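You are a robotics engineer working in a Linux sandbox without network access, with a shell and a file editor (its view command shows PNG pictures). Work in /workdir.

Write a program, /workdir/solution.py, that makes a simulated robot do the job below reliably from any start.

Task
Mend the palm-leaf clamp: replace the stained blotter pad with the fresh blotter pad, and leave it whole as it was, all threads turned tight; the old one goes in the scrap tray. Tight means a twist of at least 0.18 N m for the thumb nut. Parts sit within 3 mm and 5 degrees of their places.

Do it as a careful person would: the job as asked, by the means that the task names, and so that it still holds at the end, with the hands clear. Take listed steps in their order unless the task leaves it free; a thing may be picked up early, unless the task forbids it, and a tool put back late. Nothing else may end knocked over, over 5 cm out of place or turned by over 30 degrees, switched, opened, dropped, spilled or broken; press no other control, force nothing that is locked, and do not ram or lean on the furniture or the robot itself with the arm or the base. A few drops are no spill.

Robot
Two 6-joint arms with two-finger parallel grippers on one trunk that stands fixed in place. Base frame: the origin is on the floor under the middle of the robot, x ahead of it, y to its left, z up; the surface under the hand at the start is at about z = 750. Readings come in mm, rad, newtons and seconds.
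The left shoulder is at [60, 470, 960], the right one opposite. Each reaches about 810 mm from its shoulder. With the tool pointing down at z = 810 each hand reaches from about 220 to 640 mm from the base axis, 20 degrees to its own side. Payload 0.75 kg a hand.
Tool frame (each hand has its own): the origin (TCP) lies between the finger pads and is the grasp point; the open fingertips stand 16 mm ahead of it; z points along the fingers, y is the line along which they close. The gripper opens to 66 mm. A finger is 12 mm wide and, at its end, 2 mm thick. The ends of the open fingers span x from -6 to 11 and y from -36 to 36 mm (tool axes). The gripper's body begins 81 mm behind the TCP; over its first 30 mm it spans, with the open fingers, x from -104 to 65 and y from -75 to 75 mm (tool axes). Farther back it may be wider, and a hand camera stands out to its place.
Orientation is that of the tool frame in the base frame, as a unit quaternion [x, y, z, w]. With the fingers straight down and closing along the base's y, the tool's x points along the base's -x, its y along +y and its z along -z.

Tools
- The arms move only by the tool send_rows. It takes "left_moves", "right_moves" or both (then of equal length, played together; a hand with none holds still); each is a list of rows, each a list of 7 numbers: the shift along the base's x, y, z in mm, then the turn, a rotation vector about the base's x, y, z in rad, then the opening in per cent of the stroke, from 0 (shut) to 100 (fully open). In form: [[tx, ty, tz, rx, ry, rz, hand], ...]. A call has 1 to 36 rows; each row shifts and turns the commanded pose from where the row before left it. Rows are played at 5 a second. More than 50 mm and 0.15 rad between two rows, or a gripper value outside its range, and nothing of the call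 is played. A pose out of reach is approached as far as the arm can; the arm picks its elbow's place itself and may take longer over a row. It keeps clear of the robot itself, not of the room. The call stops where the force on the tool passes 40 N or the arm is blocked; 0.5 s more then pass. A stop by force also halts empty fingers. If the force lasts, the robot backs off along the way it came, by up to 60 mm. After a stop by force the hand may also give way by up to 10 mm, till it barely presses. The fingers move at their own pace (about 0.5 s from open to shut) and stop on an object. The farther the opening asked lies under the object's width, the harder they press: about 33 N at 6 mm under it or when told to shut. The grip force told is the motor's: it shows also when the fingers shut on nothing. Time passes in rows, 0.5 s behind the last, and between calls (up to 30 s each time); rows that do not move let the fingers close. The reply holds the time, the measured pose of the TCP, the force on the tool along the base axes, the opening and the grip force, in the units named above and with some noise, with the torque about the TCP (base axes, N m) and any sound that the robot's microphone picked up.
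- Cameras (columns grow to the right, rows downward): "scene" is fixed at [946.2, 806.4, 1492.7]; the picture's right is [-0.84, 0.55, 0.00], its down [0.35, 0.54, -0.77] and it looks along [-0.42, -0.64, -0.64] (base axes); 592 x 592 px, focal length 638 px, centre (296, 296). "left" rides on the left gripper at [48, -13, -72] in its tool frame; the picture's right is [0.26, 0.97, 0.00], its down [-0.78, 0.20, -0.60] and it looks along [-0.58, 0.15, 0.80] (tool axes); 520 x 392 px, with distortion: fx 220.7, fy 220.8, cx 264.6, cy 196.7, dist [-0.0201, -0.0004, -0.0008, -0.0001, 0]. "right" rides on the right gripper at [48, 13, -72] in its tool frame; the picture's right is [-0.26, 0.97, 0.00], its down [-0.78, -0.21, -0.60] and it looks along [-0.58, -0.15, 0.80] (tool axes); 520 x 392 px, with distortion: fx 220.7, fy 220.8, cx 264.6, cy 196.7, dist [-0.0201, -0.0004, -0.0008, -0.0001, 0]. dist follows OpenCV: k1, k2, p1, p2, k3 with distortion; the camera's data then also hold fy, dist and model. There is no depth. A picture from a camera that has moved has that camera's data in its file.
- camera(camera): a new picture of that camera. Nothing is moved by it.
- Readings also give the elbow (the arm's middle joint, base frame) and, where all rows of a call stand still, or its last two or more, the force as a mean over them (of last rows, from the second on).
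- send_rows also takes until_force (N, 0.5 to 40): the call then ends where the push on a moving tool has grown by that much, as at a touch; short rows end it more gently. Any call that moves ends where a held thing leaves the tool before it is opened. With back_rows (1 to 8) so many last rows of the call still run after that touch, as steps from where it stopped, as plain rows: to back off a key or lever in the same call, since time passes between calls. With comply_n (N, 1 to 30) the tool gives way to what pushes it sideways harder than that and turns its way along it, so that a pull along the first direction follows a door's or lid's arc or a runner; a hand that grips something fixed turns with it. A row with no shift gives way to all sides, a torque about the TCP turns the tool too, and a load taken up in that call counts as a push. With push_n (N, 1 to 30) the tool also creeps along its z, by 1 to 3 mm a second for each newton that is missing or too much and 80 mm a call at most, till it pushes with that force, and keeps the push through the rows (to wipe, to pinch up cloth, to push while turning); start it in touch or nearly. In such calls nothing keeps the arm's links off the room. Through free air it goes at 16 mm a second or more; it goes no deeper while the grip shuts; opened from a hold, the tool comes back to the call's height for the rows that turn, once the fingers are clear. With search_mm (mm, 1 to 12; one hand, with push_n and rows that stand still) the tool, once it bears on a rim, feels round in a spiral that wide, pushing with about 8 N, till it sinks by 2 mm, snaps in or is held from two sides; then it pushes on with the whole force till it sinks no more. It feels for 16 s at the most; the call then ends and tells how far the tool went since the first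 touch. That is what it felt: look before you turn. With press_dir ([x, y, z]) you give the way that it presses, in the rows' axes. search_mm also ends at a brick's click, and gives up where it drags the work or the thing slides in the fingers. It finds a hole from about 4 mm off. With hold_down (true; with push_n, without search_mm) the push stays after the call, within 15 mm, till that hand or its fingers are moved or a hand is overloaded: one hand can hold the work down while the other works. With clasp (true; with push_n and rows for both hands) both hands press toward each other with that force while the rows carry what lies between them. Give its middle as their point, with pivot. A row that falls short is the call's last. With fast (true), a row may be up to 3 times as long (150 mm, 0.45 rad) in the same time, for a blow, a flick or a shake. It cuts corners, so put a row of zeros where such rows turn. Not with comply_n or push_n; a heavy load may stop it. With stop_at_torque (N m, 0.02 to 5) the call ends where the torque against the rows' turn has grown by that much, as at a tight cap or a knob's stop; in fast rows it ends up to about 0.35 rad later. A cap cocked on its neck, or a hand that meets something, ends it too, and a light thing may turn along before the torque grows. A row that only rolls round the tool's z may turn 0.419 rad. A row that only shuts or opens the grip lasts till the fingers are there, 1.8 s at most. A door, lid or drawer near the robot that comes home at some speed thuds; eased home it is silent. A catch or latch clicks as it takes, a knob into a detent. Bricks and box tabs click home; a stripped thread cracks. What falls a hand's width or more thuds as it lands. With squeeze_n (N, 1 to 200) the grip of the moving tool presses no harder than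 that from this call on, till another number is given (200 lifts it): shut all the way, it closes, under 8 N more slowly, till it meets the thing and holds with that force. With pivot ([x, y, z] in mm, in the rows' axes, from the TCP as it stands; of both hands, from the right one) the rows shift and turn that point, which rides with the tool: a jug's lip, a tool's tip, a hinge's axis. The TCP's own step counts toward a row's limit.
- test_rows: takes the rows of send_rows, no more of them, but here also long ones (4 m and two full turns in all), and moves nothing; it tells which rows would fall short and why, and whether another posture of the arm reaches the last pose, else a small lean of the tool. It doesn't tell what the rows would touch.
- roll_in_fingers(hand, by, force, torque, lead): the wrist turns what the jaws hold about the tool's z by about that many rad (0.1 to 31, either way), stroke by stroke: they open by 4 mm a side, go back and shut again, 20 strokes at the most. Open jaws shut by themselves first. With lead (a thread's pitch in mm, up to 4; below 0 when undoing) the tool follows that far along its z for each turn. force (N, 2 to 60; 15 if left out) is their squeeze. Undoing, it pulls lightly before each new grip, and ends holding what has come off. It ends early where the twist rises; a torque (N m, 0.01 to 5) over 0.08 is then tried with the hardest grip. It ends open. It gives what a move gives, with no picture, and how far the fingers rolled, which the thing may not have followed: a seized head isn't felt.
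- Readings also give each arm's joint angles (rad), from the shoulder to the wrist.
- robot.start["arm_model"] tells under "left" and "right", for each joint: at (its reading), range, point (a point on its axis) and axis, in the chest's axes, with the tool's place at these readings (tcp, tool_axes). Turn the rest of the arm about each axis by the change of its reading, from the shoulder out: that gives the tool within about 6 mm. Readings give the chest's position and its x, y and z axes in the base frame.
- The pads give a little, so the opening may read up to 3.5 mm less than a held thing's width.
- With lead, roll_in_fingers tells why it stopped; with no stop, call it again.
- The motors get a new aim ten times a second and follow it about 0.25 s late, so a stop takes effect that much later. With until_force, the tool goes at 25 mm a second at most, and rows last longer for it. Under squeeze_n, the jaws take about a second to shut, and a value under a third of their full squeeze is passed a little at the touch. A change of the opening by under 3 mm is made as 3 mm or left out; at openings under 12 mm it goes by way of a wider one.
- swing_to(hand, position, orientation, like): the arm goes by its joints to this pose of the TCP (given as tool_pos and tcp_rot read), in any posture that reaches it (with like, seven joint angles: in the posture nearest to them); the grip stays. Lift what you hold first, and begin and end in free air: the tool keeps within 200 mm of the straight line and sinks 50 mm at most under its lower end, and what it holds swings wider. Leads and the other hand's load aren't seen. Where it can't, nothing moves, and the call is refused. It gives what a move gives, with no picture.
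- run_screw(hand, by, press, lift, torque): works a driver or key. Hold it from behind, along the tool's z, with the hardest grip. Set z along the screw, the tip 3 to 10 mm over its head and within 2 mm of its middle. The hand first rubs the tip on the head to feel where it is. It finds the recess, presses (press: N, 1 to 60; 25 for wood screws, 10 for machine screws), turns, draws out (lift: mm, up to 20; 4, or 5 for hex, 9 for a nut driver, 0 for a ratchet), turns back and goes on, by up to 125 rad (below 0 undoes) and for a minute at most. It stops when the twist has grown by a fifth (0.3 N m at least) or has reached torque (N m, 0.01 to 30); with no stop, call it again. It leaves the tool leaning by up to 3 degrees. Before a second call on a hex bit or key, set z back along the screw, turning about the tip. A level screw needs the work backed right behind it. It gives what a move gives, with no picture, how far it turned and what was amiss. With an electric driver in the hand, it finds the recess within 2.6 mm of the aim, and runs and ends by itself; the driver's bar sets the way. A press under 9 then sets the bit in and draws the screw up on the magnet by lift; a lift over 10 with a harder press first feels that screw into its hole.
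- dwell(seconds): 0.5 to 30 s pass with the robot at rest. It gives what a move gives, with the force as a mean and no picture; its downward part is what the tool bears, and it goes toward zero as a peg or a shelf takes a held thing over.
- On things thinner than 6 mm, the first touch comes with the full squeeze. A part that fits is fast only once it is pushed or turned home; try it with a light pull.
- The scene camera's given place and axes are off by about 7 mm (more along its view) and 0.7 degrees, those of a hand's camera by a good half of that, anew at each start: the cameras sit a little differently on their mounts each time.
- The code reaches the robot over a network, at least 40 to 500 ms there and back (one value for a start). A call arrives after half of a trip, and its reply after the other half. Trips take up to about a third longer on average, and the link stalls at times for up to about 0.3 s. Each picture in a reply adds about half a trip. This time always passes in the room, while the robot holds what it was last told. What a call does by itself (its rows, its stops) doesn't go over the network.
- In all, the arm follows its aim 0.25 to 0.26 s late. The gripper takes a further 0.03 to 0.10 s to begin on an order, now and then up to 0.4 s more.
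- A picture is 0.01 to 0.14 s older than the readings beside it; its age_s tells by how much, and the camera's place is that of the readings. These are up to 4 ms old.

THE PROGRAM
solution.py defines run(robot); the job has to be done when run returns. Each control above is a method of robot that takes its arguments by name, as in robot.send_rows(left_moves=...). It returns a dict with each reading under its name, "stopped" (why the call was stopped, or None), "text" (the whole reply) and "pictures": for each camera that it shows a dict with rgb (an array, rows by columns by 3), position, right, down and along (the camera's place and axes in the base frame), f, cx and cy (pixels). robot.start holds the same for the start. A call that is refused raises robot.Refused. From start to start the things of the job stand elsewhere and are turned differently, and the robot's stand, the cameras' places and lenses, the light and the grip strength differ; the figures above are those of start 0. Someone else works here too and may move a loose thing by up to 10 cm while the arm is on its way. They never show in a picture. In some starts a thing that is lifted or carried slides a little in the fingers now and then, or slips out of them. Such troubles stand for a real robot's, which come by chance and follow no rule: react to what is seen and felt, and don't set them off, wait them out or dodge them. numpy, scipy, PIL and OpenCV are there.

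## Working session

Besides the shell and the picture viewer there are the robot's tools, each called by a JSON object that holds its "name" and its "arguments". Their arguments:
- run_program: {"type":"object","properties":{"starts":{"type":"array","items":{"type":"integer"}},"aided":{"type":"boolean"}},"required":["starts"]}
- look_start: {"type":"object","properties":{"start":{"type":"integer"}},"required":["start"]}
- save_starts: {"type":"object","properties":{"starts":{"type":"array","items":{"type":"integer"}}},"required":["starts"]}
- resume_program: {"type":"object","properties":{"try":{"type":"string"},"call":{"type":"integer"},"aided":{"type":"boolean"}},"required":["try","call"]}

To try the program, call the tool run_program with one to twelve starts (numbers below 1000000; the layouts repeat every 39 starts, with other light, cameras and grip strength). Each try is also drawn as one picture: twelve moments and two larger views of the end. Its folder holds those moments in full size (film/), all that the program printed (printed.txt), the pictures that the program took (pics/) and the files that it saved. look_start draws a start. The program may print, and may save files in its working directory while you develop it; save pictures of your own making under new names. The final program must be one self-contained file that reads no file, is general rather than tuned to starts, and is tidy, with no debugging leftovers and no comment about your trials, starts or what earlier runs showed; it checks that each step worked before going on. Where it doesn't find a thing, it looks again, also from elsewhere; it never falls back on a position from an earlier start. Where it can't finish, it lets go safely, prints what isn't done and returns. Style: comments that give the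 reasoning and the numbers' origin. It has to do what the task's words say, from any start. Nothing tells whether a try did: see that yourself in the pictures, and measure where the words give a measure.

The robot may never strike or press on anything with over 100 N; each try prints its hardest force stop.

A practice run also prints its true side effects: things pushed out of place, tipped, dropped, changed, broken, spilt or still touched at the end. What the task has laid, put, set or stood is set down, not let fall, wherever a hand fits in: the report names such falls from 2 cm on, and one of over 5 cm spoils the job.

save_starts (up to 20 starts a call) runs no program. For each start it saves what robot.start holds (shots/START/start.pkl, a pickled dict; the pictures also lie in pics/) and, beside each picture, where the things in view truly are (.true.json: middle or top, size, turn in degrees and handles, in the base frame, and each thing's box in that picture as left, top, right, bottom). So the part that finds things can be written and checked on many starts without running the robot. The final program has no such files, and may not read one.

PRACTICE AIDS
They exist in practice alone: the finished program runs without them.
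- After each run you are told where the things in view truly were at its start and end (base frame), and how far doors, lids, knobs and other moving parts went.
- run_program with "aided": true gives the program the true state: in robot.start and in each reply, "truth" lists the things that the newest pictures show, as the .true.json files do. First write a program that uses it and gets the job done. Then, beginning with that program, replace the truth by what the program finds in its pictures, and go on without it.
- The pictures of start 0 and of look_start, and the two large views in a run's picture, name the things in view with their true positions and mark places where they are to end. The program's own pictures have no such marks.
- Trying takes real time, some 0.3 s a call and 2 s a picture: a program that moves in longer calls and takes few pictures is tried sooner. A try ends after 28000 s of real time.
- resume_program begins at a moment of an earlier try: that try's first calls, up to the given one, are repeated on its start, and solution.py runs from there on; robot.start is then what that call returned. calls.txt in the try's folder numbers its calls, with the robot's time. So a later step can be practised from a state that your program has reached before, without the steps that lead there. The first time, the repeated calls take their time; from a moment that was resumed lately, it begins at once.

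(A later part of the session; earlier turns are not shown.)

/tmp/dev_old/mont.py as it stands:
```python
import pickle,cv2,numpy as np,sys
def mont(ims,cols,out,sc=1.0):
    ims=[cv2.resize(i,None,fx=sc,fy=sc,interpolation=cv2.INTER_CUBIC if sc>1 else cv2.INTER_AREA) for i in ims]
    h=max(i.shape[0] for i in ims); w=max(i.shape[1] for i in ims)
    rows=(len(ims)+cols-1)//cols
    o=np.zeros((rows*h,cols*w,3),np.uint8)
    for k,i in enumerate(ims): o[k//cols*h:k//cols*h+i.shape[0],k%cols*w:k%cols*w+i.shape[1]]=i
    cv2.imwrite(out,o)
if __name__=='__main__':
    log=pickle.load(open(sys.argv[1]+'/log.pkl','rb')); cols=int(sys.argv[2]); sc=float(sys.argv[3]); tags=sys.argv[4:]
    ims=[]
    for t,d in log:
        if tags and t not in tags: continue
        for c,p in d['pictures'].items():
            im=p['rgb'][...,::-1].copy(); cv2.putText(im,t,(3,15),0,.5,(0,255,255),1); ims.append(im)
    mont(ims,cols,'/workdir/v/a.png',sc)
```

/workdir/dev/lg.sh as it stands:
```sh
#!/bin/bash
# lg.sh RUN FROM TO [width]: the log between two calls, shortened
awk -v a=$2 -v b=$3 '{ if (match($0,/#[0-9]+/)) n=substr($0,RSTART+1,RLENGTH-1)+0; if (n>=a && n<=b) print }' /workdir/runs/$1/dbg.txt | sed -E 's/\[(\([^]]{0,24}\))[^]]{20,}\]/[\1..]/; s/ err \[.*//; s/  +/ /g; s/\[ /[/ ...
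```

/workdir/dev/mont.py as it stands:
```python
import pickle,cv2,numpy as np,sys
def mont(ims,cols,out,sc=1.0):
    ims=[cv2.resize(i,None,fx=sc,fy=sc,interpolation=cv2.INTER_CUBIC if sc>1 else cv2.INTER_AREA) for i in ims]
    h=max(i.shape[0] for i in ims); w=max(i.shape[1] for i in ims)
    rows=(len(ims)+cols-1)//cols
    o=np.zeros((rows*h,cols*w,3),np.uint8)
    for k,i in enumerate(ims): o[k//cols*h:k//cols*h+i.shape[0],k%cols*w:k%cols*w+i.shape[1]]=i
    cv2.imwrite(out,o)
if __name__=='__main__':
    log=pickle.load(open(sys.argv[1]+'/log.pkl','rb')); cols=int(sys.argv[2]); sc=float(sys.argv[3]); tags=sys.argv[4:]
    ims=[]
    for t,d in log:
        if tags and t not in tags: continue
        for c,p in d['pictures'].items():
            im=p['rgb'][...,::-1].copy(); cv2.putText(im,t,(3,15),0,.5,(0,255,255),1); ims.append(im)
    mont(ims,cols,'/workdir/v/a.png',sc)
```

```bash
cd /workdir && dev/lg.sh 035_start44 369 392 190; dev/lg.sh 035_start46 250 262 190;  dev/lg.sh 035_start46 384 417 190
```

```text
 #369 hold top pad [(1.0, 0)] OK gap 49.0 moved [-0.7 0. 0.3] [-0.1 0.1 0.1] at [425.2 62.7 857. ] tilt [0.4 -0.4] true [408.0, 67.0, 857.0] -90.0 1
#369 t=696.9 set_down ['left']
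 FELL top pad [('blotter pad', [410.0, 65.0, 770.0], -90.0, 0), ('fresh blotter pad', [530.0, -248.0, 755.0], 91.0, 0), ('pale leaf bundle', [410.0, 65.0, 804.0], -90.0, 0), ('blotter pad', 
 #371 move l [263. 241. 815.] miss [103.2 -157.3 64.1] [0.3 0.5 0.4] F [6.8, -8.8, -2.4] r 310
!!! #371 Trying again: the left arm was stopped (CHAOS top pad).
 #374 move l [366. 83. 939.] miss [2. -3.4 13. ] [-1. -1.1 -0.3] F [1.3, -1.0, -3.3] r 526
#374 t=702.8 find_again ['top pad']
 #375 see l top pad askew [(0.97, 0), (0.95, 8)] OK [354.7 63.9 753.3] 90.3 true [338.0, 68.0, 755.0] -90.0 180
 #376 see l left nut [(0.98, 0)] OK [316.2 109.7 750.9] 0.9 true [300.0, 114.0, 758.0] 157.0 0
 #377 see l board [(0.9, 0)] OK [261.1 221.4 750. ] 89.5 true [246.0, 226.0, 758.0] -91.0 0
 TRUTH
#377 t=702.8 take_plate ['left', 'top pad']
#377 t=702.8 pull_clear ['left', 'top pad']
 #378 move l [368. 80. 962.] miss [1.5 -3.3 13.6] [-1.1 -0.8 -0.1] F [0.6, -1.5, -3.8] r 533
 #380 move l [355. 64. 833.] miss [-0.4 -2.1 2.2] [-0.2 -0. 0.1] F [0.6, -0.1, 2.5] r 506
 #381 see l top pad askew [(0.98, 0)] OK [355.1 62.9 749.5] 90.6 true [338.0, 68.0, 755.0] -90.0 180
 #382 down l [355. 63. 784.] miss [6. 2.8 28.1] [-0.2 -0.7 -57.9] F [-5.5, 5.7, 2.7] r 503
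!!! #382 Trying again: the left hand doesn't get where it is sent.
 #385 move l [361. 66. 872.] miss [6. 3.5 23.6] [-0.2 -0.5 -57.5] F [0.4, -1.3, -4.4] r 513
#385 t=725.3 take_plate ['left', 'top pad']
#385 t=725.3 pull_clear ['left', 'top pad']
 #386 move l [367. 69. 906.] miss [5.8 3.3 23.2] [-0.5 -0.5 -57.1] F [1.1, -2.4, -4.6] r 522
 #388 move l [355. 63. 829.] miss [5.2 5.2 64.5] [0.2 0. -57.9] F [-3.6, 6.8, 0.2] r 507
!!! #388 Trying again: the left hand doesn't get where it is sent.
 #391 move l [360. 68. 954.] miss [7.5 2.5 67.1] [-0.2 0. -58.2] F [1.2, -1.5, -3.3] r 538
#391 t=736.5 take_plate ['left', 'top pad']
#391 t=736.5 pull_clear ['left', 'top pad']
 #392 move l [368. 70. 1031.] miss [8.9 6. 64.5] [0.5 -0.2 -57.4] F [-2.6, 3.3, -0.3] r 571
 #250 move* l [413. 1. 886.] miss [-0.9 1.5 -6.5] [0.5 0.3 0.1] F [1.4, -2.6, -5.8] r 586
 #251 hold right nut [(1.0, 0)] OK gap 25.1 moved [0.2 -0.3 0.2] [-0. 0. -0.] at [412.9 2.6 865.1] tilt [0.4 -0.2] true [410.0, 0.0, 865.0] -76.0 0
#251 t=416.7 set_down ['left']
 SOUND 252 heard: thud
 FELL right nut [('blotter pad', [411.0, 65.0, 770.0], -90.0, 0), ('fresh blotter pad', [534.0, -279.0, 755.0], -95.0, 0), ('pale leaf bundle', [411.0, 65.0, 804.0], -90.0, 0), ('blotter pad
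 #253 move l [305. 71. 799.] miss [36.9 -69.4 79.8] [0.2 0.1 49.9] F [9.6, -14.0, -0.9] r 454
!!! #253 Trying again: the left arm was stopped (CHAOS right nut).
 #256 move l [340. 2. 939.] miss [2. -3.6 17.6] [-1.8 -1. -0.6] F [0.8, -1.4, -5.2] r 558
#256 t=424.6 find_again ['right nut']
 #257 see l right nut askew [(1.0, 7), (1.0, 1)] OK [346.8 4.8 756.1] 57.4 true [346.0, 0.0, 758.0] -105.0 0
 TRUTH
#257 t=424.6 stand_up ['right nut']
#257 t=424.6 take_nut ['left', 'right nut']
 #258 move l [342. -2. 967.] miss [1.5 -3.7 18.2] [-1.9 -0.9 -0.3] F [0.4, -1.1, -4.5] r 564
 #260 move l [347. 4. 829.] miss [-0.5 0.3 2.6] [-0.1 0. 0. ] F [1.0, -2.9, 2.7] r 551
 #261 see l right nut askew [(1.0, 2)] OK [348.5 3.2 750.4] 57.4 true [346.0, 0.0, 758.0] -105.0 0
!!! #261 Trying again: the right nut has moved to where the hand has no room.
 #384 hold top pad [(1.0, 0)] OK gap 49.1 moved [0.8 -0.1 0.1] [0.3 0. 0.1] at [412.6 66. 860.3] tilt [0.6 -0.4] 
#384 t=682.6 set_down ['left']
 FELL top pad [('blotter pad', [410.0, 65.0, 770.0], -90.0, 0), ('fresh blotter pad', [534.0, -279.0, 755.0], -95.0, 0), ('pale leaf bundle', [410.0, 65.0, 804.0], -90.0, 0), ('blotter pad',
 #386 move l [292. 282. 814.] miss [60.4 -199.7 66.4] [0.2 0.4 0.3] F [8.3, -10.3, -0.6] r 302
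!!! #386 Trying again: the left arm was stopped (CHAOS top pad).
 #389 move l [352. 82. 941.] miss [3.4 -3.3 15.4] [-1.9 -1.4 -0. ] F [2.1, -2.7, -3.6] r 518
#389 t=689.2 find_again ['top pad']
 #390 see l top pad askew [(0.94, 4), (0.92, 3)] OK [333.9 63.2 759.8] 88.7 true [334.0, 63.0, 764.0] -91.0 159
 #391 see l left nut [(1.0, 0), (1.0, 0)] OK [252.1 103.9 751.4] -0.4 true [250.0, 103.0, 758.0] 174.0 0
 #392 see l right nut [(1.0, 0)] OK [265.9 57.3 752.4] -0.0 true [263.0, 56.0, 758.0] 171.0 0
 #393 see l board [(0.0, 0)] FAIL [291.9 263.9 750. ] 90.2 true [287.0, 264.0, 758.0] -90.0 180
 #394 move l [355. 79. 966.] miss [2.4 -2.7 16. ] [-1.7 -1.2 0.1] F [0.4, -2.2, -4.4] r 524
 #396 move l [235. 177. 950.] miss [1. -0.8 -0.7] [-0.1 0. -0.1] F [0.9, -0.9, 3.7] r 390
 #397 see l board [(0.92, 0)] OK [290. 264.9 750. ] 90.2 true [287.0, 264.0, 758.0] -90.0 180
 TRUTH
#397 t=703.1 take_plate ['left', 'top pad']
#397 t=703.1 pull_clear ['left', 'top pad']
 #398 move l [336. 63. 839.] miss [0.6 -0.1 1.2] [-0.1 0.1 0.1] F [0.3, -1.7, 4.0] r 497
 #399 see l top pad askew [(1.0, 0)] OK [334.1 63.2 759.3] 88.7 true [334.0, 63.0, 764.0] -91.0 159
 #400 down l [336. 63. 794.] miss [0.3 -0.8 -0.4] [-0.2 0.1 0.1] F [0.6, -0.9, 0.4] r 492
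 #402 move* l [315. 64. 851.] miss [-0.5 0.9 -9.4] [0.2 0. 0.2] F [-0.4, 0.1, -5.2] r 483
#402 t=722.1 find_again ['top pad']
 #403 see l top pad askew [(1.0, 10), (1.0, 9)] OK [316.3 66.4 760.4] 87.5 true [314.0, 65.0, 765.0] -92.0 175
 #404 see l left nut [(1.0, 0), (1.0, 0)] OK [251.9 104.1 750.2] -0.4 true [250.0, 103.0, 758.0] 174.0 0
 #405 see l right nut [(1.0, 0)] OK [265.6 56.5 750.6] -0.0 true [263.0, 56.0, 758.0] 171.0 0
 #406 see l board [(0.78, 0)] OK [290.4 266. 750. ] 88.5 true [288.0, 266.0, 758.0] -92.0 180
 TRUTH
 #407 move l [315. 64. 889.] miss [-1.6 0.9 -9.2] [-0.1 -0.2 -0.1] F [0.8, 0.7, -6.1] r 491
 #409 move l [317. 85. 838.] miss [0.6 0.6 0.1] [0.2 -0.2 0. ] F [1.3, -1.4, 3.7] r 482
 #410 see l top pad askew [(1.0, 0)] OK [316.7 65.6 760.9] 87.5 true [314.0, 65.0, 765.0] -92.0 175
 #411 down l [318. 84. 794.] miss [0.5 0.1 0.2] [-0.1 -0.2 0.1] F [-0.9, 2.3, -0.3] r 479
 #412 see l top pad askew [(1.0, 0)] OK [317. 65.3 760.7] 87.5 true [314.0, 65.0, 765.0] -92.0 175
 #413 down l [318. 84. 783.] miss [-1. 0.8 0.4] [0.3 0.1 -0.1] F [-4.3, 6.9, 0.6] r 479
 #414 grip top pad gap 49.1 force 33.3 moved [0.3 -0.5 0. ]
 #415 move* l [317. 84. 891.] miss [-1.3 0.5 -2. ] [0.2 0.3 -0.2] F [1.3, 0.0, -6.4] r 495
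 #416 hold top pad [(1.0, 0)] OK gap 49.1 moved [0.1 -0.1 -0. ] [-0.2 0.3 0.2] at [314.8 65.6 871.2] tilt [0.2 -4.6] true [312.0, 65.0, 871.0] -92.0 175
!!! #416 STEP FAILED take the top pad off there is no room on the table for the top pad
 LEFT [('blotter pad', [410.0, 65.0, 770.0], -90.0, 0), ('fresh blotter pad', [534.0, -279.0, 755.0], -95.0, 0), ('pale leaf bundle', [410.0, 65.0, 804.0], -90.0, 0), ('blotter pad', [312.0,
!!! #417 Giving up: there is no room on the table for the top pad. Not done: take the top pad off; take the pale bundle off; put the stained pad into the scrap tray; put the fresh pad on; pu
#417 t=747.8 give_up []
```

```bash
cd /workdir && grep -a -E 'set_down|see l (left nut|right nut|board|top pad|pale bundle) ' runs/035_start54/dbg.txt | grep -a -A1 set_down | cut -c1-200 | sed -E 's/ err \[.*//; s/  +/ /g' | head -30; grep -a 'see l clamp' runs/035_start54/dbg.txt | sed -E 's/ err \[.*//; s/  +/ /g' | cut -c1-200 | head -8; dev/lg.sh 035_start52 338 385 190; cat dev/maps.py
```

```text
#109 t=155.1 set_down ['left']
 #118 see l left nut [(1.0, 0)] OK [298.2 110.6 750.6] 1.2 true [304.0, 112.0, 758.0] 157.0 0
--
#315 t=501.3 set_down ['left']
 #326 see l right nut [(1.0, 0)] OK [299.6 64.7 750.6] 9.9 true [306.0, 65.0, 758.0] -159.0 0
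#334 t=537.9 set_down ['left']
 #342 see l board [(1.0, 0)] OK [250.6 217.6 750. ] 89.6 true [256.0, 219.0, 758.0] -92.0 0
#350 t=569.1 set_down ['left']
 #356 see l top pad askew [(0.98, 22), (0.98, 22)] OK [329.1 59.4 758.7] 91.3 true [338.0, 62.0, 764.0] -90.0 159
--
#417 t=700.7 set_down ['left']
 #425 see l top pad [(1.0, 0)] OK [289.9 -41. 750. ] 89.9 
--
#433 t=726.2 set_down ['left']
 #441 see l top pad [(1.0, 1)] OK [221.9 221.5 766. ] 77.4 true [229.0, 224.0, 771.0] -104.0 180
#450 t=759.9 set_down ['left']
 #456 see l pale bundle askew [(1.0, 9), (1.0, 7)] OK [310.7 60.7 749.5] 93.7 true [320.0, 63.0, 756.0] -87.0 180
--
#472 t=800.5 set_down ['left']
 #480 see l pale bundle [(0.99, 0)] OK [220.6 219.8 776. ] 78.1 true [228.0, 222.0, 782.0] -103.0 180
 #14 see l clamp [(0.98, 6)] OK [408.5 66. 750. ] 95.1 true [410.0, 65.0, 797.0] -90.0 0
 #16 see l clamp [(1.0, 4)] OK [402.4 66.9 750. ] 92.5 true [410.0, 65.0, 797.0] -90.0 0
 #18 see l clamp still [(0.99, 9)] OK [402.6 65.2 750. ] 91.6 true [410.0, 65.0, 797.0] -90.0 0
 #20 see l clamp still [(0.99, 0)] OK [403.4 64.6 750. ] 91.0 true [410.0, 65.0, 797.0] -90.0 0
 #328 see l clamp [(0.93, 0)] OK [404.1 65.3 750. ] 91.0 true [410.0, 65.0, 797.0] -90.0 0
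 #330 see l clamp [(0.89, 0)] OK [404.7 64.5 750. ] 91.0 true [410.0, 65.0, 797.0] -90.0 0
 #344 see l clamp [(0.99, 1)] OK [404.3 64. 750. ] 91.1 true [410.0, 65.0, 797.0] -90.0 0
 #346 see l clamp [(0.9, 1)] OK [404.3 63.4 750. ] 91.1 true [410.0, 65.0, 797.0] -90.0 0
 #338 move l [255. -34. 819.] miss [0.4 0.4 0.8] [0.1 -0. 0.3] F [0.5, -0.8, -4.4] r 542
 #339 see l board [(1.0, 0)] OK [256.8 -54.4 750. ] 90.0 true [259.0, -56.0, 758.0] -89.0 0
#339 t=550.7 take_plate ['left', 'board']
 #340 move l [257. -34. 832.] miss [-0.7 1. -2. ] [0.1 0. 0.4] F [-2.1, 4.3, -0.9] r 546
 #341 see l board [(1.0, 0)] OK [256.9 -54.4 750. ] 90.0 true [259.0, -56.0, 758.0] -89.0 0
 #342 down l [257. -34. 787.] miss [0.1 0.4 1.6] [-0.2 0.1 0.1] F [-1.1, 2.6, 0.3] r 542
 #343 down l [257. -34. 787.] miss [1. -0.1 1.6] [-0.1 -0.1 0.3] F [-2.8, 7.7, 0.3] r 542
 #344 down l [257. -34. 787.] miss [0.8 -1.4 0.4] [-0.2 -0.3 -0.1] F [-1.2, 1.5, 0.3] r 542
 #345 down l [257. -34. 787.] miss [0.7 1.3 0.7] [-0.2 -0. 0.1] F [-3.1, 6.9, 0.0] r 542
 #346 down l [257. -34. 787.] miss [0.4 -0.3 -1. ] [0.1 -0. -0.1] F [-1.6, 4.4, 0.5] r 542
 #347 see l board [(1.0, 0)] OK [257.1 -55.4 750. ] 90.0 true [259.0, -56.0, 758.0] -89.0 0
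 #348 down l [257. -35. 773.] miss [-1.5 -0.3 0.2] [-0. 0.1 0. ] F [-2.2, 5.7, 1.5] r 542
 #349 grip board gap 53.2 force 32.7 moved [0.3 -0.3 0. ]
 #350 move* l [256. -36. 804.] miss [-0.7 1.8 -5.3] [0.7 0.2 0.1] F [0.9, -3.0, -6.7] r 544
 #351 hold board [(0.99, 0)] OK gap 53.2 moved [-0.1 -0. 0.7] [0.2 0.3 0. ] at [255.1 -53.5 784.2] tilt [0.4 -0.4] true [259.0, -54.0, 784.0] -89.0 1
#351 t=573.3 set_down ['left']
 #352 move l [285. 279. 800.] miss [1.4 -0.3 0.3] [-0. -0.2 -0.3] F [0.4, -1.1, 3.1] r 297
 #353 hold board [(0.99, 1)] OK gap 53.2 moved [0.9 -0.1 -3.3] [-0.4 -4.3 0. ] at [286.5 260. 782. ] tilt [-0.6 -4.2] true [287.0, 260.0, 783.0] -89.0 4
 #354 down l [285. 280. 786.] miss [1.9 -1.6 0.2] [-0.1 -0.1 0.2] F [4.5, -1.3, -1.9] r 287
 #355 down l [285. 280. 786.] miss [0.4 0.2 0. ] [0.1 -0.1 -0.3] F [1.7, -1.7, -1.4] r 287
 #356 down* l [285. 280. 773.] miss [-0.1 -1.4 5.6] [-0.4 -0.2 -0.1] F [-6.1, 4.8, 20.6] r 286
 #359 move l [285. 279. 824.] miss [0. 0.6 2.9] [-0.3 -0.4 -0. ] F [0.6, -0.4, -5.9] r 292
 #360 see l board [(0.55, 1), (0.55, 0)] FAIL [284.9 258.5 750. ] 89.9 true [285.0, 259.0, 767.0] -89.0 4
 #361 see l board [(0.59, 34), (0.59, 10)] FAIL [284.9 258.5 750. ] 89.9 true [285.0, 259.0, 767.0] -89.0 4
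!!! #361 Trying again: the board isn't where it was.
 #364 move l [285. 279. 888.] miss [0.1 0.5 2.2] [0. -0.2 0.1] F [0.4, -0.5, -5.2] r 310
#364 t=596.4 find_again ['board']
 #365 see l board askew [(1.0, 9), (1.0, 1)] OK [285.3 259.8 757.3] 90.0 true [285.0, 259.0, 767.0] -89.0 4
 #366 see l left nut [(1.0, 0)] OK [258.9 101.5 750.3] -0.1 true [261.0, 98.0, 758.0] -165.0 0
 TRUTH
#366 t=596.4 take_plate ['left', 'board']
 #367 move l [285. 281. 838.] miss [-1. -1.3 -0.2] [-0.1 0.1 -0.4] F [1.6, -0.4, 3.1] r 294
 #368 see l board askew [(1.0, 0)] OK [285.4 259.5 756.9] 89.9 true [285.0, 259.0, 767.0] -89.0 4
 #369 down l [285. 281. 793.] miss [-0.3 0.3 -0.1] [0.1 0.2 0.1] F [-0.3, 1.0, 1.4] r 286
 #370 see l board askew [(1.0, 0)] OK [285.6 258.7 757.2] 89.9 true [285.0, 259.0, 767.0] -89.0 4
 #371 down l [286. 280. 779.] miss [-1.7 -0.6 -0.9] [-0. 0.1 -0.4] F [-2.9, 2.2, 0.9] r 286
 #372 grip board gap 53.2 force 33.1 moved [0.1 -0.2 -0. ]
 #373 move* l [284. 279. 810.] miss [0.3 -0.1 0.2] [0. -0.3 -0. ] F [0.2, -0.2, -8.2] r 289
 #374 hold board [(1.0, 0)] OK gap 53.2 moved [-0.6 -0.3 0.2] [0.1 0.1 0.2] at [284.4 258.7 798.2] tilt [-0.2 4.1] true [285.0, 259.0, 800.0] -89.0 4
#374 t=615.3 set_down ['left']
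 #375 move l [285. 280. 799.] miss [-0.2 0.8 -0.7] [0.1 -0.1 -0.3] F [1.1, 0.4, 2.1] r 297
 #376 hold board [(1.0, 0)] OK gap 53.2 moved [-0. -0. -0.] [0. -0. -0.] at [284.8 260.8 784.3] tilt [-0.1 -0.1] true [285.0, 261.0, 786.0] -90.0 0
 #377 down l [285. 280. 784.] miss [1.1 -1.6 0.2] [-0.1 -0.3 0.3] F [-1.3, 0.8, -0.2] r 295
 #378 down* l [285. 280. 770.] miss [0.6 -0.2 5.7] [-0.3 -0.1 0. ] F [-4.5, 5.8, 26.2] r 294
 #381 move l [285. 280. 821.] miss [0.2 -0.2 1. ] [0.1 -0.2 0. ] F [2.4, -1.7, -5.7] r 300
 #382 see l board [(0.56, 1), (0.56, 0)] FAIL [285.6 259.7 750. ] 90.0 true [286.0, 260.0, 767.0] -90.0 4
 #383 see l board [(0.58, 34), (0.58, 10)] FAIL [285.6 259.7 750. ] 90.0 true [286.0, 260.0, 767.0] -90.0 4
!!! #383 Trying again: the board isn't where it was.
import sys,glob,pickle; sys.path.insert(0,'/workdir/dev')
import sol; from sol import *
from mont import mont
Job.look_over=Job.finish; ims=[]
for run in sorted(sum((glob.glob('/workdir/runs/'+a+'*') for a in sys.argv[1:]),[])):
    cks=sorted(glob.glob(run+'/ck_*.pkl'),key=lambda f:int(f.split('_')[-1][:-4]))
    if len(cks)<2: continue
    job=pickle.load(open(cks[1],'rb'))[0]
    if job.blocked is None: continue
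    if not hasattr(job,'placed'):
        job.placed=[job.clamp,job.tray]+job.loose
        for a in job.arms: a.placed=job.placed
    if getattr(job,'leaflet',None) is None:
        job.leaflet=cv2.morphologyEx(job.blocked*((GRID_Y[:,None]>job.clamp.pose[1,3]+160)&(np.cumsum(job.blocked==0,1)>8)),cv2.MORPH_OPEN,np.ones((7,7)))
    if job.blocked.shape[1]>len(GRID_X):
        b=cv2.erode(job.blocked,np.ones((1,5)),anchor=(0,0)); job.blocked=b[:,11:].astype('f4'); job.leaflet=job.leaflet[:,11:].astype('f4')*job.blocked
    for a in job.arms: a.ranges=np.array([[-3.05,3.05],[-1.815,1.22],[.035,3.1],[-3.05,3.05],[-1.83,2.2],[-3.05,3.05]])
    k=2; im=cv2.cvtColor(cv2.resize((255-100*job.blocked-80*job.leaflet).astype('u1'),None,fx=k,fy=k,interpolation=0),8)
    px=lambda p:(int((p[0]-GRID_X[0])/5*k+k/2),int((p[1]-GRID_Y[0])/5*k+k/2))
    def box(P,t,c):
        q=apply(P,t.corners())[[0,2,6,4]]; cv2.polylines(im,[np.array([px(p) for p in q])],True,c,1)
    for t in (job.clamp,job.tray,job.fresh): box(t.pose,t,(255,0,0))
    out=[]; rel=lambda S:tuple(int(v) for v in S[:2,3]-job.clamp.pose[:2,3])
    try:
        job.lanes=[]; job.lanes=job.lane(job.passing_spot(job.stained)); job.lanes+=job.lane(job.pile_spot(job.stained))
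        for i,nut in enumerate(job.nuts):
            for arm in job.arms:
                try: S=job.tipping_spot(arm,nut); cv2.circle(im,px(S[:2,3]),2+2*i,(255,0,255),1); out.append((arm.name[0],rel(S)))
                except (Mishap,Failure): out.append((arm.name[0],None))
            arm=job.nearest(nut.pose[:3,3]); S=job.nut_spot(arm,nut); box(S,nut,(0,160,200)); nut.pose=S; job.placed.append(nut); job.clamp.nuts.remove(nut); out.append(rel(S))
        S=job.pile_spot(job.fresh); box(S,job.fresh,(0,0,255)); b=job.clamp.plates[-1]; b.pose=S; job.placed.append(b); out.append(rel(S))
        S=job.passing_spot(job.stained); box(S,job.fresh,(0,160,0)); out.append(rel(S))
    except (Failure,AttributeError) as f: print(run,f)
    print(run[-11:],job.clamp.pose[:2,3].round(),out)
    im=im[::-1].copy(); cv2.putText(im,run.split('/')[-1][9:],(120,15),0,.5,(0,0,255),1); ims.append(im)
mont(ims,7,'/workdir/v/a.png',1.0)
```

```bash
cd /workdir && cat dev/hooks.py; cat dev/rq.py; cat dev/mock.py | head -150
```

```text
# ======== DEV HOOKS
import pickle as _pk, copy as _cp, time as _tm, os as _os, traceback as _tb
np.set_printoptions(precision=2,suppress=True,linewidth=250)
_LOG=[]; _LAG=[]; _S=dict(truth=None,n=0,match=[],job=None,pic=None,f=None,extra=0)
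_bp=print
def _d(*a):
    if _S['f'] is None: _S['f']=open('dbg.txt','w')
    _bp(*a,file=_S['f'],flush=True)
def print(*a):
    _d('!!!',f"#{_S['n']}",*a); _bp(f"#{_S['n']}",*[str(x).replace('Trying again: ','').replace('arm was stopped (stopped in row','row')[:85] for x in a])
_NAMES={'clamp':'clamp bed','stained pad':'stained blotter pad','fresh pad':'fresh blotter pad','top pad':'blotter pad','pale bundle':'pale leaf bundle','board':'clamp board','scrap tray':'scrap tray','left nut':'thumb nut','right nut':'thumb nut'}
class _Rob:
    def __init__(s,r): s.r=r; s.start=r.start; s.Refused=r.Refused
    def __getattr__(s,n):
        def f(**k):
            d=getattr(s.r,n)(**k); _S['n']+=1
            if n=='camera':
                _S['truth']=d.get('truth'); p=dict(d['pictures'][k['camera']]); p['rgb']=cv2.imencode('.png',p['rgb'])[1]; _S['pic']=p
            else: _S['t']=d.get('t')
            if d.get('stopped'): _d('   STOP',_S['n'],d['stopped'][:90])
            for l in d.get('text','').split('\n'):
                if 'sound' in l or 'heard' in l: _d('   SOUND',_S['n'],l[:200])
            return d
        return f
def _true(thing,near=None):
    c=[t for t in _S['truth'] or [] if t['name']==_NAMES.get(thing.name) and 'centre' in t]
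    if not c: return None
    if near is not None: c.sort(key=lambda t:np.linalg.norm(np.array(t['centre'])-near))
    return c[0]
def _tt(thing,near):
    t=_true(thing,near); return '' if t is None else f"true {t['centre']} {t['yaw']} {t['tilt']}"
_match=match
def match(view,thing,place,x,prior,expected=None):
    r=_match(view,thing,place,x,prior,expected); _S['match'].append((round(float(r[2]),2),int(r[0]@prior@r[0]))); return r
_locate=Arm.locate
def locate(self,thing,radius=15.,turn=.12,still=False,view=None,around=None):
    view=view or self.view(); _S['match']=[]; st=_pk.dumps((self,thing)); t0=_tm.process_time()
    ok=_locate(self,thing,radius,turn,still,view,around)
    _LOG.append(dict(kind='locate',n=_S['n'],pic=_S['pic'],state=st,args=(radius,turn,still),around=around,ok=ok,truth=_S['truth'],gap=view.gap,joints=view.joints,pose=thing.pose))
    P=thing.pose
    _d(f"  #{_S['n']} see {self.name[0]} {thing.name}",'still' if still else '','askew' if thing.askew else '',sorted(_S['match'])[::-1][:2],'OK' if ok else 'FAIL',
      *([] if P is None else [P[:3,3].round(1),round(np.degrees(yaw_of(P)),1)]),_tt(thing,None if P is None else P[:3,3]),'err',np.degrees(self.error).round(2),f'{_tm.process_time()-t0:.1f}s')
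    return ok
Arm.locate=locate
_check=Arm.check_hold
def check_hold(self):
    _S['match']=[]; st=_pk.dumps((self,self.held)); H=self.hold; ok=None
    try:
        ok=_check(self); return ok
    finally:
        _LOG.append(dict(kind='hold',n=_S['n'],pic=_S['pic'],state=st,truth=_S['truth'],gap=self.gap(),joints=self.read_joints(),hold=self.hold))
        x=untwist(inverse(H)@self.hold); P=self.held_pose(); c=apply(P,(0,0,self.held.height/2))
        _d(f"  #{_S['n']} hold {self.held.name}",_S['match'],'OK' if ok else 'FAIL','gap',self.gap(),'moved',x[:3].round(1),np.degrees(x[3:]).round(1),'at',c.round(1),'tilt',np.degrees(P[:2,2]).round(1),_tt(self.held,c))
Arm.check_hold=check_hold
_fo=Arm.follow
def follow(self,path,noise=None,settle=False):
    j0=self.read_joints(); num=self.lag.numbers.copy(); d0=self.drag.copy()
    try: _fo(self,path,noise,settle)
    finally:
        _LAG.append(dict(n=_S['n'],arm=self.name,start=j0,path=np.array(path)-self.error,end=self.read_joints(),cmd=self.read_joints(self.command),noise=noise,settle=settle,drag=self.drag.copy(),drag0=d0,F=self.reply[self.name+'_ft_force'],
            num=num,lever=self.lever(path[-1]),held=self.held and self.held.name,adrift=self.adrift))
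        T=self.forward(path[-1]); R=self.tool()
        _d(f"     #{_S['n']} {'down' if settle else 'move'}{'' if noise else '*'}",self.name[0],T[:3,3].round(0),'miss',(R[:3,3]-T[:3,3]).round(1),np.degrees(rotvec(R[:3,:3]@T[:3,:3].T)).round(1),'F',self.reply[self.name+'_ft_force'],'r',int(self.stretch(T)))
Arm.follow=follow
_sw=Arm.sweep
def sweep(self,poses):
    _sw(self,poses); T=self.tool()
    _d(f"     #{_S['n']} sweep",(T[:3,3]-poses[-1][:3,3]).round(1),np.degrees(rotvec(T[:3,:3]@poses[-1][:3,:3].T)).round(1),'F',self.reply[self.name+'_ft_force'],'Mz',self.reply[self.name+'_moment'][2],'gap',self.gap())
Arm.sweep=sweep
_gr=Arm.grip
def grip(self,thing):
    b=self.tool()[:3,3]
    try: _gr(self,thing)
    finally: _d(f"     #{_S['n']} grip",thing.name,'gap',self.gap(),'force',self.reply[self.name+'_grip_force'],'moved',(self.tool()[:3,3]-b).round(1))
Arm.grip=grip
def _gs(self):
    d=dict(self.__dict__); d.pop('robot',None); d['reply']={k:v for k,v in d['reply'].items() if k not in('pictures','truth','text','arm_model')}; return d
Arm.__getstate__=_gs
Job.__getstate__=lambda s:{k:v for k,v in s.__dict__.items() if k not in('robot','mishaps')}
def _wrap(name):
    f=getattr(Job,name)
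    def g(self,*a,**k):
        _d(f"#{_S['n']} t={_S.get('t')} {name}",[getattr(x,'name','') for x in a if hasattr(x,'name')])
        if name=='recover': _pk.dump((self,_S['n'],True),open(f"ck_{_S['n']}.pkl",'wb'))
        r=f(self,*a,**k)
        if name=='survey': cv2.imwrite('map.png',cv2.resize((255*self.blocked).astype('u1'),None,fx=4,fy=4,interpolation=0))
        if name=='find_again': _d('   TRUTH',[(t['name'],t['centre'],t['yaw'],t['tilt']) for t in _S['truth'] or [] if 'centre' in t])
        return r
    g.__name__=name; setattr(Job,name,g)
for _n in 'pull_clear look_round stand_up survey search calibrate take_plate set_down sight_posts put_on_posts unscrew start_thread tighten take_nut recover find_again empty_hands give_up'.split():
    if hasattr(Job,_n): _wrap(_n)
_att=Job.attempt
def attempt(self,step,*things):
    _d(f"=== #{_S['n']} t={_S.get('t')} STEP",self.steps[0][0]); _pk.dump((self,_S['n'],False),open(f"ck_{_S['n']}.pkl",'wb')); _att(self,step,*things)
Job.attempt=attempt
_co=Job.comes_off
def comes_off(self,arm,*a):
    b=arm.tool()[:3,3]; r=_co(self,arm,*a); _d('     pull',r,(arm.tool()[:3,3]-b).round(1),'grip',arm.reply[arm.name+'_grip_force']); return r
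Job.comes_off=comes_off
_op=on_posts
def on_posts(view,camera,clamp):
    P=_op(view,camera,clamp); _d('     posts',(untwist(inverse(clamp.pose)@P)[[0,1,5]]*[1,1,57.3]).round(2),P[:2,3].round(1),round(np.degrees(yaw_of(P)),2)); return P
_CK=None
def _run(robot,orig=run):
    if _CK is None: return orig(robot)
    import base64,zlib
    job,_S['n'],rec=_pk.loads(zlib.decompress(base64.b64decode(_CK)))
    job.robot=robot; job.mishaps=(Mishap,robot.Refused,ValueError)
    for a in job.arms: a.robot=robot
    _patch(job)
    if rec:
        step,*things=job.steps[0][1:]; first=[1]
        def again(*things):
            if first: first.pop(); raise Mishap('resumed')
            return step(*things)
        name=job.steps[0][0]; _att(job,again,*things) if _S.get('safe',0) else None
        if not _S.get('safe',0):
            try: _att(job,again,*things)
            except Failure as f: print('FAILURE',f); return job.give_up()
        job.steps.pop(0)
    job.work()
def _patch(job): pass
def run(robot):
    import sys,types
    m=types.ModuleType('sol'); m.__dict__.update(globals()); sys.modules['sol']=m
    for c in (Arm,Thing,Tray,Plate,Nut,Clamp,Job,View,Lag): c.__module__='sol'
    try: _run(_Rob(robot))
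    except Exception:
        _d(_tb.format_exc()); _bp(_tb.format_exc()[-500:])
    finally: _pk.dump(_LOG,open('log.pkl','wb')); _pk.dump(_LAG,open('lag.pkl','wb')); _d('END',_S.get('t'),_tm.process_time()); _bp('END',_S.get('t'))
Job.look_over=Job.finish
"""rq.py cols scale RUN:n,n,nc ... : overlays from several runs"""
import sys; sys.path.insert(0,'/workdir/dev')
from rp import *
ims=[]
for spec in sys.argv[3:]:
    run,ns=spec.split(':'); log={e['n']:e for e in load(run)}
    for n in ns.split(','):
        arm,thing,view,ok,P=replay(log[int(n.rstrip('c'))]); print(run,n,thing.name,ok,[m[2:] for m in M],getattr(sol,'DBG',[])[-1:])
        Ts=[(max(M,key=lambda m:m[2])[1],(0,255,0) if ok else (0,0,255))] if M else []
        im=draw(view,thing,Ts,colour=n.endswith('c')); cv2.putText(im,run[4:]+' '+n,(5,30),0,1,(0,255,255),2); ims.append(im)
mont(ims,int(sys.argv[1]),'/workdir/v/a.png',float(sys.argv[2])/2)
"""Crude kinematic mock (no vision) that shakes out plain errors in the job logic.  mock.py START [slip-call ...]"""
import sys,pickle,json,glob,types; sys.path.insert(0,'/workdir/dev')
import sol
from sol import *
np.set_printoptions(precision=1,suppress=True,linewidth=200)
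class Refused(Exception): pass
class Rob:
    Refused=Refused
    def __init__(s,n,slips=(),verbose=False):
        s.start=pickle.load(open(f'/workdir/shots/{n}/start.pkl','rb')); s.r=dict(s.start); s.n=0; s.t=0; s.slips=list(slips); s.carry=0; s.v=verbose
        tr={t['name']:t for t in json.load(open(glob.glob(f'/workdir/shots/{n}/pics/*scene*.true.json')[0]))['things']}
        for f in glob.glob(f'/workdir/shots/{n}/pics/*.true.json'):
            tr.update({t['name']:t for t in json.load(open(f))['things']})
        P=lambda k:flat(*tr[k]['centre'][:2],TABLE,np.radians(tr[k]['yaw'])%np.pi)
        C=P('clamp bed'); s.W={'clamp':C,'fresh pad':P('fresh blotter pad'),'scrap tray':P('scrap tray')}
        for k,z in(('stained pad',38),('pale bundle',48),('top pad',61),('board',71)): s.W[k]=raised(C,z)
        s.W['left nut']=C@pose(p=(65,0,87)); s.W['right nut']=C@pose(p=(-65,0,87))
        s.H={'stained pad':10,'fresh pad':10,'top pad':10,'pale bundle':13,'board':16,'left nut':16,'right nut':16}
        s.turns={'left nut':0.,'right nut':0.}; s.A={k:Arm(s,k,[]) for k in('left','right')}; s.cmd={k:a.home for k,a in s.A.items()}; s.q={k:a.zero for k,a in s.A.items()}; s.held={'left':None,'right':None}
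    def fall(s,k):
        P=s.W[k]; z=TABLE
        for o,Q in s.W.items():
            d=np.abs(apply(inverse(Q),P[:3,3]))
            if o==k or Q[2,3]>P[2,3]+2: continue
            if o=='scrap tray' and d[0]<145 and d[1]<50: z=max(z,TABLE+4)
            elif o=='clamp' and d[0]<145 and d[1]<35: z=max(z,TABLE+38)
            elif o in s.H and 'nut' not in o and d[0]<125 and d[1]<35: z=max(z,Q[2,3]+s.H[o])
        if 'nut' in k and k in s.turns: return
        s.W[k]=flat(*P[:2,3],z,yaw_of(P))
    def goto(s,h,T,op):
        a=s.A[h]; q=a.solve(T,s.q[h],605); lag=np.array([0,.018,.006,0,0,0]); old=a.forward(s.q[h]); q=q+lag; R=a.forward(q); Mz=0; F=0; stop=None
        if s.held[h]:
            k,H=s.held[h]
            if op>(20 if 'nut' in k else 48): s.held[h]=None; s.fall(k); s.v and k not in s.turns and print('  put',k,s.W[k][:3,3])
            elif k in s.turns:
                d=rotvec(R[:3,:3]@old[:3,:3].T)[2]; s.turns[k]+=d/2/np.pi; Mz=.05*(d<0)+max(0,-s.turns[k])*6.28*.155
                s.W[k][2,3]=837+np.clip(s.turns[k],0,5.5)
                if s.turns[k]>5.9 and abs(d)<.03 and (R@H)[2,3]>s.W[k][2,3]+3: del s.turns[k]; s.W[k]=R@H
                elif (R@H)[2,3]>s.W[k][2,3]+3: F=-14; R=R.copy(); R[2,3]=old[2,3]; q=a.solve(R,q,605)
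                elif abs(d)>.03 or R[2,3]<old[2,3]-.3: s.held[h]=(k,inverse(R)@s.W[k])
            else:
                s.W[k]=R@H
                if 'nut' in k and s.W[k][2,3]<841.5 and R[2,3]<old[2,3] and any(np.linalg.norm(apply(s.W['clamp'],(x,0,90))-s.W[k][:3,3])<4 for x in(65,-65)): s.turns[k]=5.
                s.carry+=1
                if s.slips and s.carry==s.slips[0]: s.slips.pop(0); s.held[h]=None; s.fall(k); stop='the held thing left the tool'; print('  SLIP',k,s.W[k][:3,3])
        elif op<48:
            for k,hh in s.H.items():
                p=apply(inverse(s.W[k]),apply(R,(0,0,14)))
                if 0<p[2]<hh and abs(p[1])<6 and abs(p[0])<(8 if 'nut' in k else 120) and op<(20 if 'nut' in k else 48): s.held[h]=(k,inverse(R)@s.W[k])
        s.q[h]=q; s.cmd[h]=T; g=op if not s.held[h] else 26 if 'nut' in s.held[h][0] else 53 if s.held[h][0]=='board' else 49
        s.r=dict(s.r); s.r.update({h+'_tool_pos':R[:3,3],h+'_tcp_rot':Rotation.from_matrix(R[:3,:3]).as_quat(),h+'_joint angles':np.insert(q,2,0),h+'_finger_gap':g,h+'_ft_force':[0,0,F],h+'_moment':[0,0,Mz],'stopped':stop})
        if stop: s.cmd[h]=R
        s.op=op; return stop
    def send_rows(s,**k):
        (h,rows),=[(n[:-6],v) for n,v in k.items() if n.endswith('_moves')]; s.n+=1; s.t+=.9+.2*len(rows)
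        assert 0<len(rows)<=36
        for r in rows:
            T=s.cmd[h]; turn=np.linalg.norm(r[3:6]); assert np.linalg.norm(r[:3])<=50 and (turn<=.15 or turn<=.419 and np.linalg.norm(np.cross(r[3:6],T[:3,2]))<.02 and np.linalg.norm(r[:3])<2),r
            if s.goto(h,pose(rot(r[3:6])@T[:3,:3],T[:3,3]+r[:3]),r[6]*.66): break
        return s.r
    def swing_to(s,hand,position,orientation,like):
        s.n+=1; s.t+=3; s.goto(hand,pose(Rotation.from_quat(orientation).as_matrix(),position),s.r[hand+'_finger_gap']-8*bool(s.held[hand])); return s.r
class V:
    def __init__(s,j): s.joints=j
    def from_above(s,c,cam,xs,ys,z):
        x,y=np.meshgrid(xs,ys); return np.where(x<165,-1.,1.)
def view(self,p=None): self.robot.n+=1; self.robot.t+=.5; return V(self.read_joints())
def locate(self,thing,radius=15.,turn=.12,still=False,view=None,around=None):
    view=view or self.view(); P=self.robot.W[thing.name]; around=thing.pose[:2,3] if around is None else around
    if np.abs(P[:2,3]-around).max()>radius or (not thing.askew and abs(P[2,3]-thing.rest)>5): return False
    thing.pose=P.copy(); return True
def check_hold(self):
    if not self.grips(self.held): raise Mishap('left the fingers')
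    self.hold=inverse(self.tool())@self.robot.W[self.held.name]; return True
Arm.view,Arm.locate,Arm.check_hold=view,locate,check_hold
sol.on_posts=lambda v,c,cl:cl.pose; sol.find_mount=lambda v,n:n
if __name__=='__main__':
    r=Rob(int(sys.argv[1]),map(int,sys.argv[2:]),True); run(r); print(r.n,round(r.t),r.carry,r.turns,{k:P[:3,3] for k,P in r.W.items()})
```

```bash
cd /workdir && cat dev/rp.py && python3 dev/rq.py 3 0.9 035_start44:266,270,272,283,304,308 2>&1 | cut -c1-300
```

```text
"""Replay of logged sightings with the present dev/sol.py.  rp.py RUN cols scale n1 n2 ... (no n: all, text only)"""
import sys,glob,pickle,cv2,numpy as np
sys.path.insert(0,'/workdir/dev')
import sol
from sol import *
from mont import mont
np.set_printoptions(precision=2,suppress=True,linewidth=200)
def load(run):
    d=sorted(glob.glob('/workdir/runs/'+run+'*'))[0]; log=pickle.load(open(d+'/log.pkl','rb')); Job.look_over=Job.finish
    if run[:3]<'030':      # older logs don't hold the things round about: take those of the next recovery
        cks=sorted(int(f.split('_')[-1][:-4]) for f in glob.glob(d+'/ck_*.pkl')); J={}
        for e in log:
            n=max([c for c in cks if c<=e['n']]); J[n]=J.get(n) or pickle.load(open(f'{d}/ck_{n}.pkl','rb'))[0]; job=J[n]
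            name=pickle.loads(e['state'])[1].name; cl=job.clamp
            e['placed']=[t for t in [cl,job.tray]+job.loose if t.name!=name]
    return log
def picture(e):
    p=dict(e['pic']); p['rgb']=cv2.imdecode(p['rgb'],1); return p
def setup(e):
    arm,thing=pickle.loads(e['state'])
    if isinstance(thing,Nut): thing.colour='gold'
    if not hasattr(arm,'placed'): arm.placed=e.get('placed',[])
    view=View(picture(e),e['joints'],e['gap'])
    for side in (-1, 1):
        view.cover(apply(inverse(arm.mount), (FINGER_HULL + (0, view.gap / 2, 0)) * (1, side, 1)))
    return arm,thing,view
M=[]
_m=sol.match
def match(view,thing,place,x,prior,*a,**k):
    r=_m(view,thing,place,x,prior,*a,**k); M.append((place(x),place(r[0]),round(float(r[2]),2),int(r[0]@prior@r[0]))); return r
sol.match=match
def draw(view,thing,Ts,k=2,colour=False):
    im=view.rgb[...,::-1].astype('u1')
    if colour: im=cv2.cvtColor((255*view.colour(thing.face()[0])).astype('u1'),8)
    im=cv2.resize(im,None,fx=k,fy=k,interpolation=cv2.INTER_CUBIC)
    for T,c in Ts:
        eye=inverse(T)[:3,3]; p=thing.shape(eye).seen_from(eye)[0]; p=apply(T,p); p=p[view.shows(p)]
        for u in (view.project(p)+.5)*k-.5: cv2.circle(im,tuple((u*4).round().astype(int)),3,c,-1,cv2.LINE_AA,2)
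    return im
def replay(e):
    arm,thing,view=setup(e); M.clear()
    if e['kind']=='locate':
        ok=arm.locate(thing,*e['args'],view=view,around=e['around']); P=thing.pose
    else:
        arm.view=lambda:view
        try: ok=arm.check_hold()
        except Mishap: ok=False
        P=arm.held_pose()
    return arm,thing,view,ok,P
if __name__=='__main__':
    log=load(sys.argv[1]); want=[a for a in sys.argv[4:]]; ims=[]
    for e in log:
        if want and str(e['n']) not in want and str(e['n'])+'c' not in want: continue
        arm,thing,view,ok,P=replay(e)
        print(e['n'],e['kind'],thing.name,ok,[m[2:] for m in M],*([] if P is None else [P[:3,3].round(1),round(np.degrees(yaw_of(P)),1)]))
        if want:
            Ts=[(max(M,key=lambda m:m[2])[1],(0,255,0) if ok else (0,0,255))] if M else []
            if ok and thing.name=='clamp' and thing.bare_posts():
                P2=on_posts(view,arm.camera(view),thing); print('   posts',untwist(inverse(thing.pose)@P2)[[0,1,5]]*[1,1,57.3],P2[:2,3]); Ts=[(inverse(arm.camera(view))@P2,(0,255,0))]
            im=draw(view,thing,Ts); cv2.putText(im,str(e['n']),(5,30),0,1,(0,255,255),2); ims.append(im)
            if str(e['n'])+'c' in want: ims.append(draw(view,thing,Ts,colour=True))
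    if want: mont(ims,int(sys.argv[2]),'/workdir/v/a.png',float(sys.argv[3])/2)
035_start44 266 right nut False [(0.27, 3), (0.37, 0), (0.32, 0), (0.6, 0), (0.44, 2), (0.35, 0), (0.42, 0), (0.38, 0), (0.31, 0), (0.3, 0), (0.32, 0), (0.56, 0), (0.36, 0), (0.27, 0), (0.29, 0), (0.3, 0), (0.36, 0), (0.35, 0), (0.31, 0), (0.3, 0), (0.55, 0), (0.25, 0), (0.27, 0), (0.23, 0), (0.24, 
035_start44 270 right nut False [(0.0, 1), (0.63, 0), (0.52, 0), (0.54, 2), (0.54, 3), (0.66, 0), (0.51, 0), (0.69, 0), (0.6, 0), (0.54, 0), (0.6, 0), (0.6, 0), (0.58, 0), (0.46, 4), (0.71, 2), (0.57, 0), (0.57, 0), (0.68, 0), (0.69, 1), (0.68, 7), (0.66, 0), (0.55, 0), (0.6, 0), (0.21, 0), (0.26, 0
035_start44 272 right nut True [(0.41, 2), (0.0, 0), (0.66, 1), (0.6, 1), (0.6, 0), (0.59, 7), (0.57, 0), (0.0, 0), (0.54, 1), (0.63, 0), (0.0, 0), (0.85, 32), (0.56, 1), (0.61, 1), (0.63, 1), (0.44, 20), (0.66, 0), (0.6, 13), (0.65, 0), (0.65, 0), (0.58, 0), (0.7, 0), (0.75, 22), (0.73, 12), (0.64,
035_start44 283 right nut True [(0.85, 0), (0.66, 23), (0.7, 1), (0.75, 13), (0.64, 2), (0.7, 0), (0.78, 4), (0.53, 0), (0.72, 6), (0.0, 0), (0.57, 1), (0.53, 0), (0.0, 0), (0.74, 0), (0.63, 1), (0.73, 3), (0.66, 0), (0.68, 26), (0.78, 0), (0.62, 8), (0.59, 0), (0.67, 2), (0.51, 0), (0.66, 13), (0.6
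035_start44 304 right nut True [(0.0, 0), (0.99, 5), (0.83, 0), (0.7, 0), (0.68, 0), (0.88, 0), (0.79, 0), (0.67, 0), (0.68, 0), (0.73, 1), (0.84, 0), (0.83, 0), (0.67, 0), (0.86, 0), (0.88, 0), (0.92, 0), (0.85, 0), (0.8, 0), (0.87, 0), (0.74, 0), (0.77, 2), (0.73, 2), (0.75, 1), (0.39, 0), (0.43, 
035_start44 308 right nut True [(0.78, 3), (0.55, 0), (0.73, 0), (0.68, 0), (0.8, 0), (0.84, 1), (0.86, 0), (0.95, 0), (0.62, 0), (0.65, 3), (0.83, 0), (0.75, 0), (0.65, 0), (0.89, 0), (0.86, 0), (0.84, 0), (0.86, 0), (0.83, 0), (0.84, 0), (0.81, 0), (0.76, 3), (0.78, 2), (0.69, 1), (0.52, 0), (0.88
```

View /workdir/v/a.png

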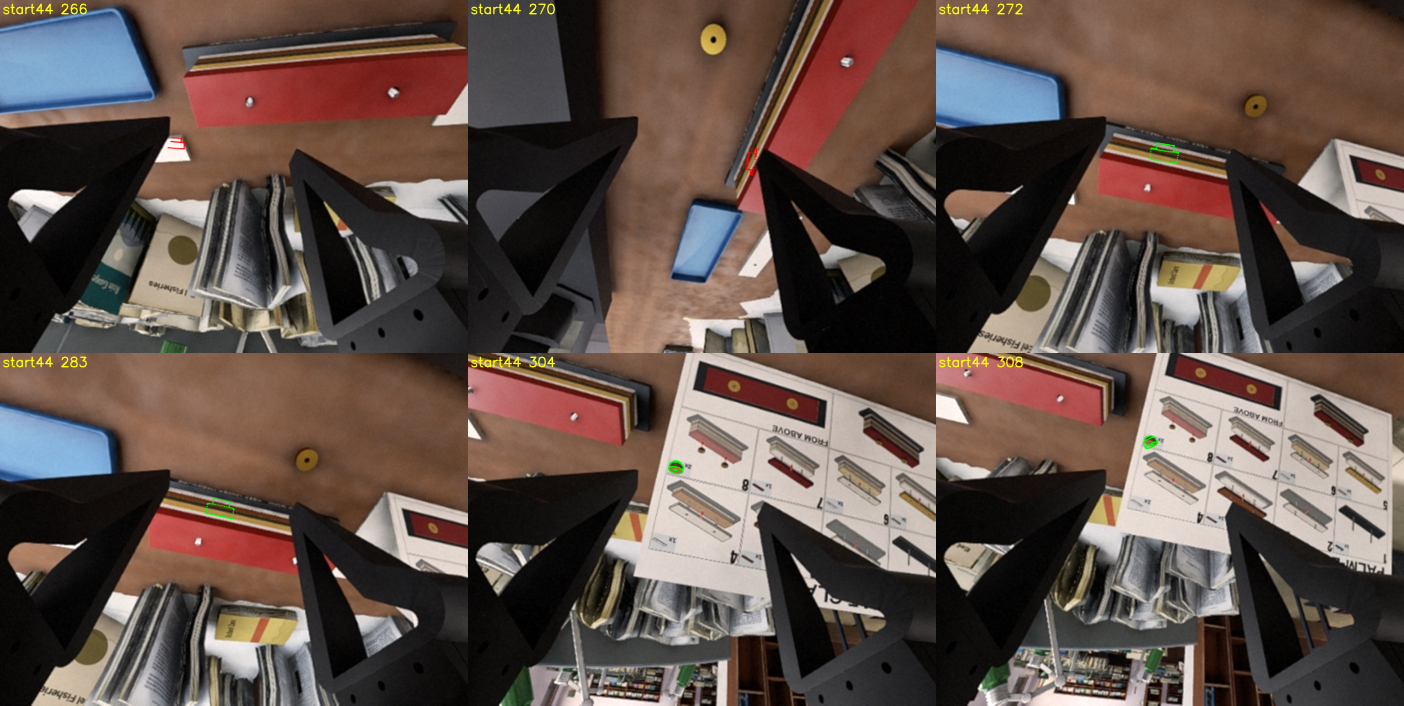

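```bash
cd /workdir && python3 dev/rq.py 3 0.9 035_start44:300,300c,328,335,335c,331 2>&1 | cut -c1-100; cat dev/fell.py
```

```text
035_start44 300 right nut False [(0.76, 0), (0.64, 0), (0.59, 0), (0.57, 2), (0.63, 0), (0.49, 3), (
035_start44 300c right nut False [(0.76, 0), (0.64, 0), (0.59, 0), (0.57, 2), (0.63, 0), (0.49, 3), 
035_start44 328 right nut False [(0.44, 0), (0.57, 0), (0.62, 0), (0.5, 0), (0.57, 3), (0.75, 1), (0
035_start44 335 right nut False [(0.0, 0), (0.39, 0), (0.47, 0), (0.45, 1), (0.54, 7), (0.64, 9), (0
035_start44 335c right nut False [(0.0, 0), (0.39, 0), (0.47, 0), (0.45, 1), (0.54, 7), (0.64, 9), (
035_start44 331 right nut False [(0.33, 0), (0.29, 0), (0.44, 0), (0.18, 1), (0.41, 0), (0.44, 1), (
import sys,glob,re,numpy as np
N={'left nut':'thumb nut','right nut':'thumb nut','board':'clamp board','top pad':'blotter pad','pale bundle':'pale leaf bundle','stained pad':'stained blotter pad'}
for f in sorted(glob.glob(f'/workdir/runs/{sys.argv[1]}*/dbg.txt')):
    L=open(f).read().split('\n'); bed=None
    for i,l in enumerate(L):
        m=re.match(r'   FELL ([a-z ]+) (\[.*)',l)
        if not m: continue
        T=eval(m[2]); bed=next((np.array(t[1]) for t in T if t[0]=='clamp bed'),bed)
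        later=[eval(x[9:]) for x in L[i:i+14] if x.startswith('   TRUTH')]
        if later: T=later[0]
        if bed is None: bed=next(np.array(t[1]) for t in T if t[0]=='clamp bed')
        c=[(tuple(int(v) for v in np.array(t[1])-(bed[0],bed[1],750)),t[2],t[3]) for t in T if t[0]==N[m[1]] and not(t[0]=='blotter pad' and t[1][2]==770 and abs(t[1][0]-bed[0])<4) and not (t[1][2]==845 and abs(t[1][0]-bed[0])<3 and t[3]==0)]
        see=next((x for x in L[i:] if ' see ' in x),'')
        print(f.split('/')[-2][9:],re.search(r'#\d+',see)[0] if see else '',m[1],c,'|',re.sub(r'.*askew|true.*|err.*','',see)[-90:])
```

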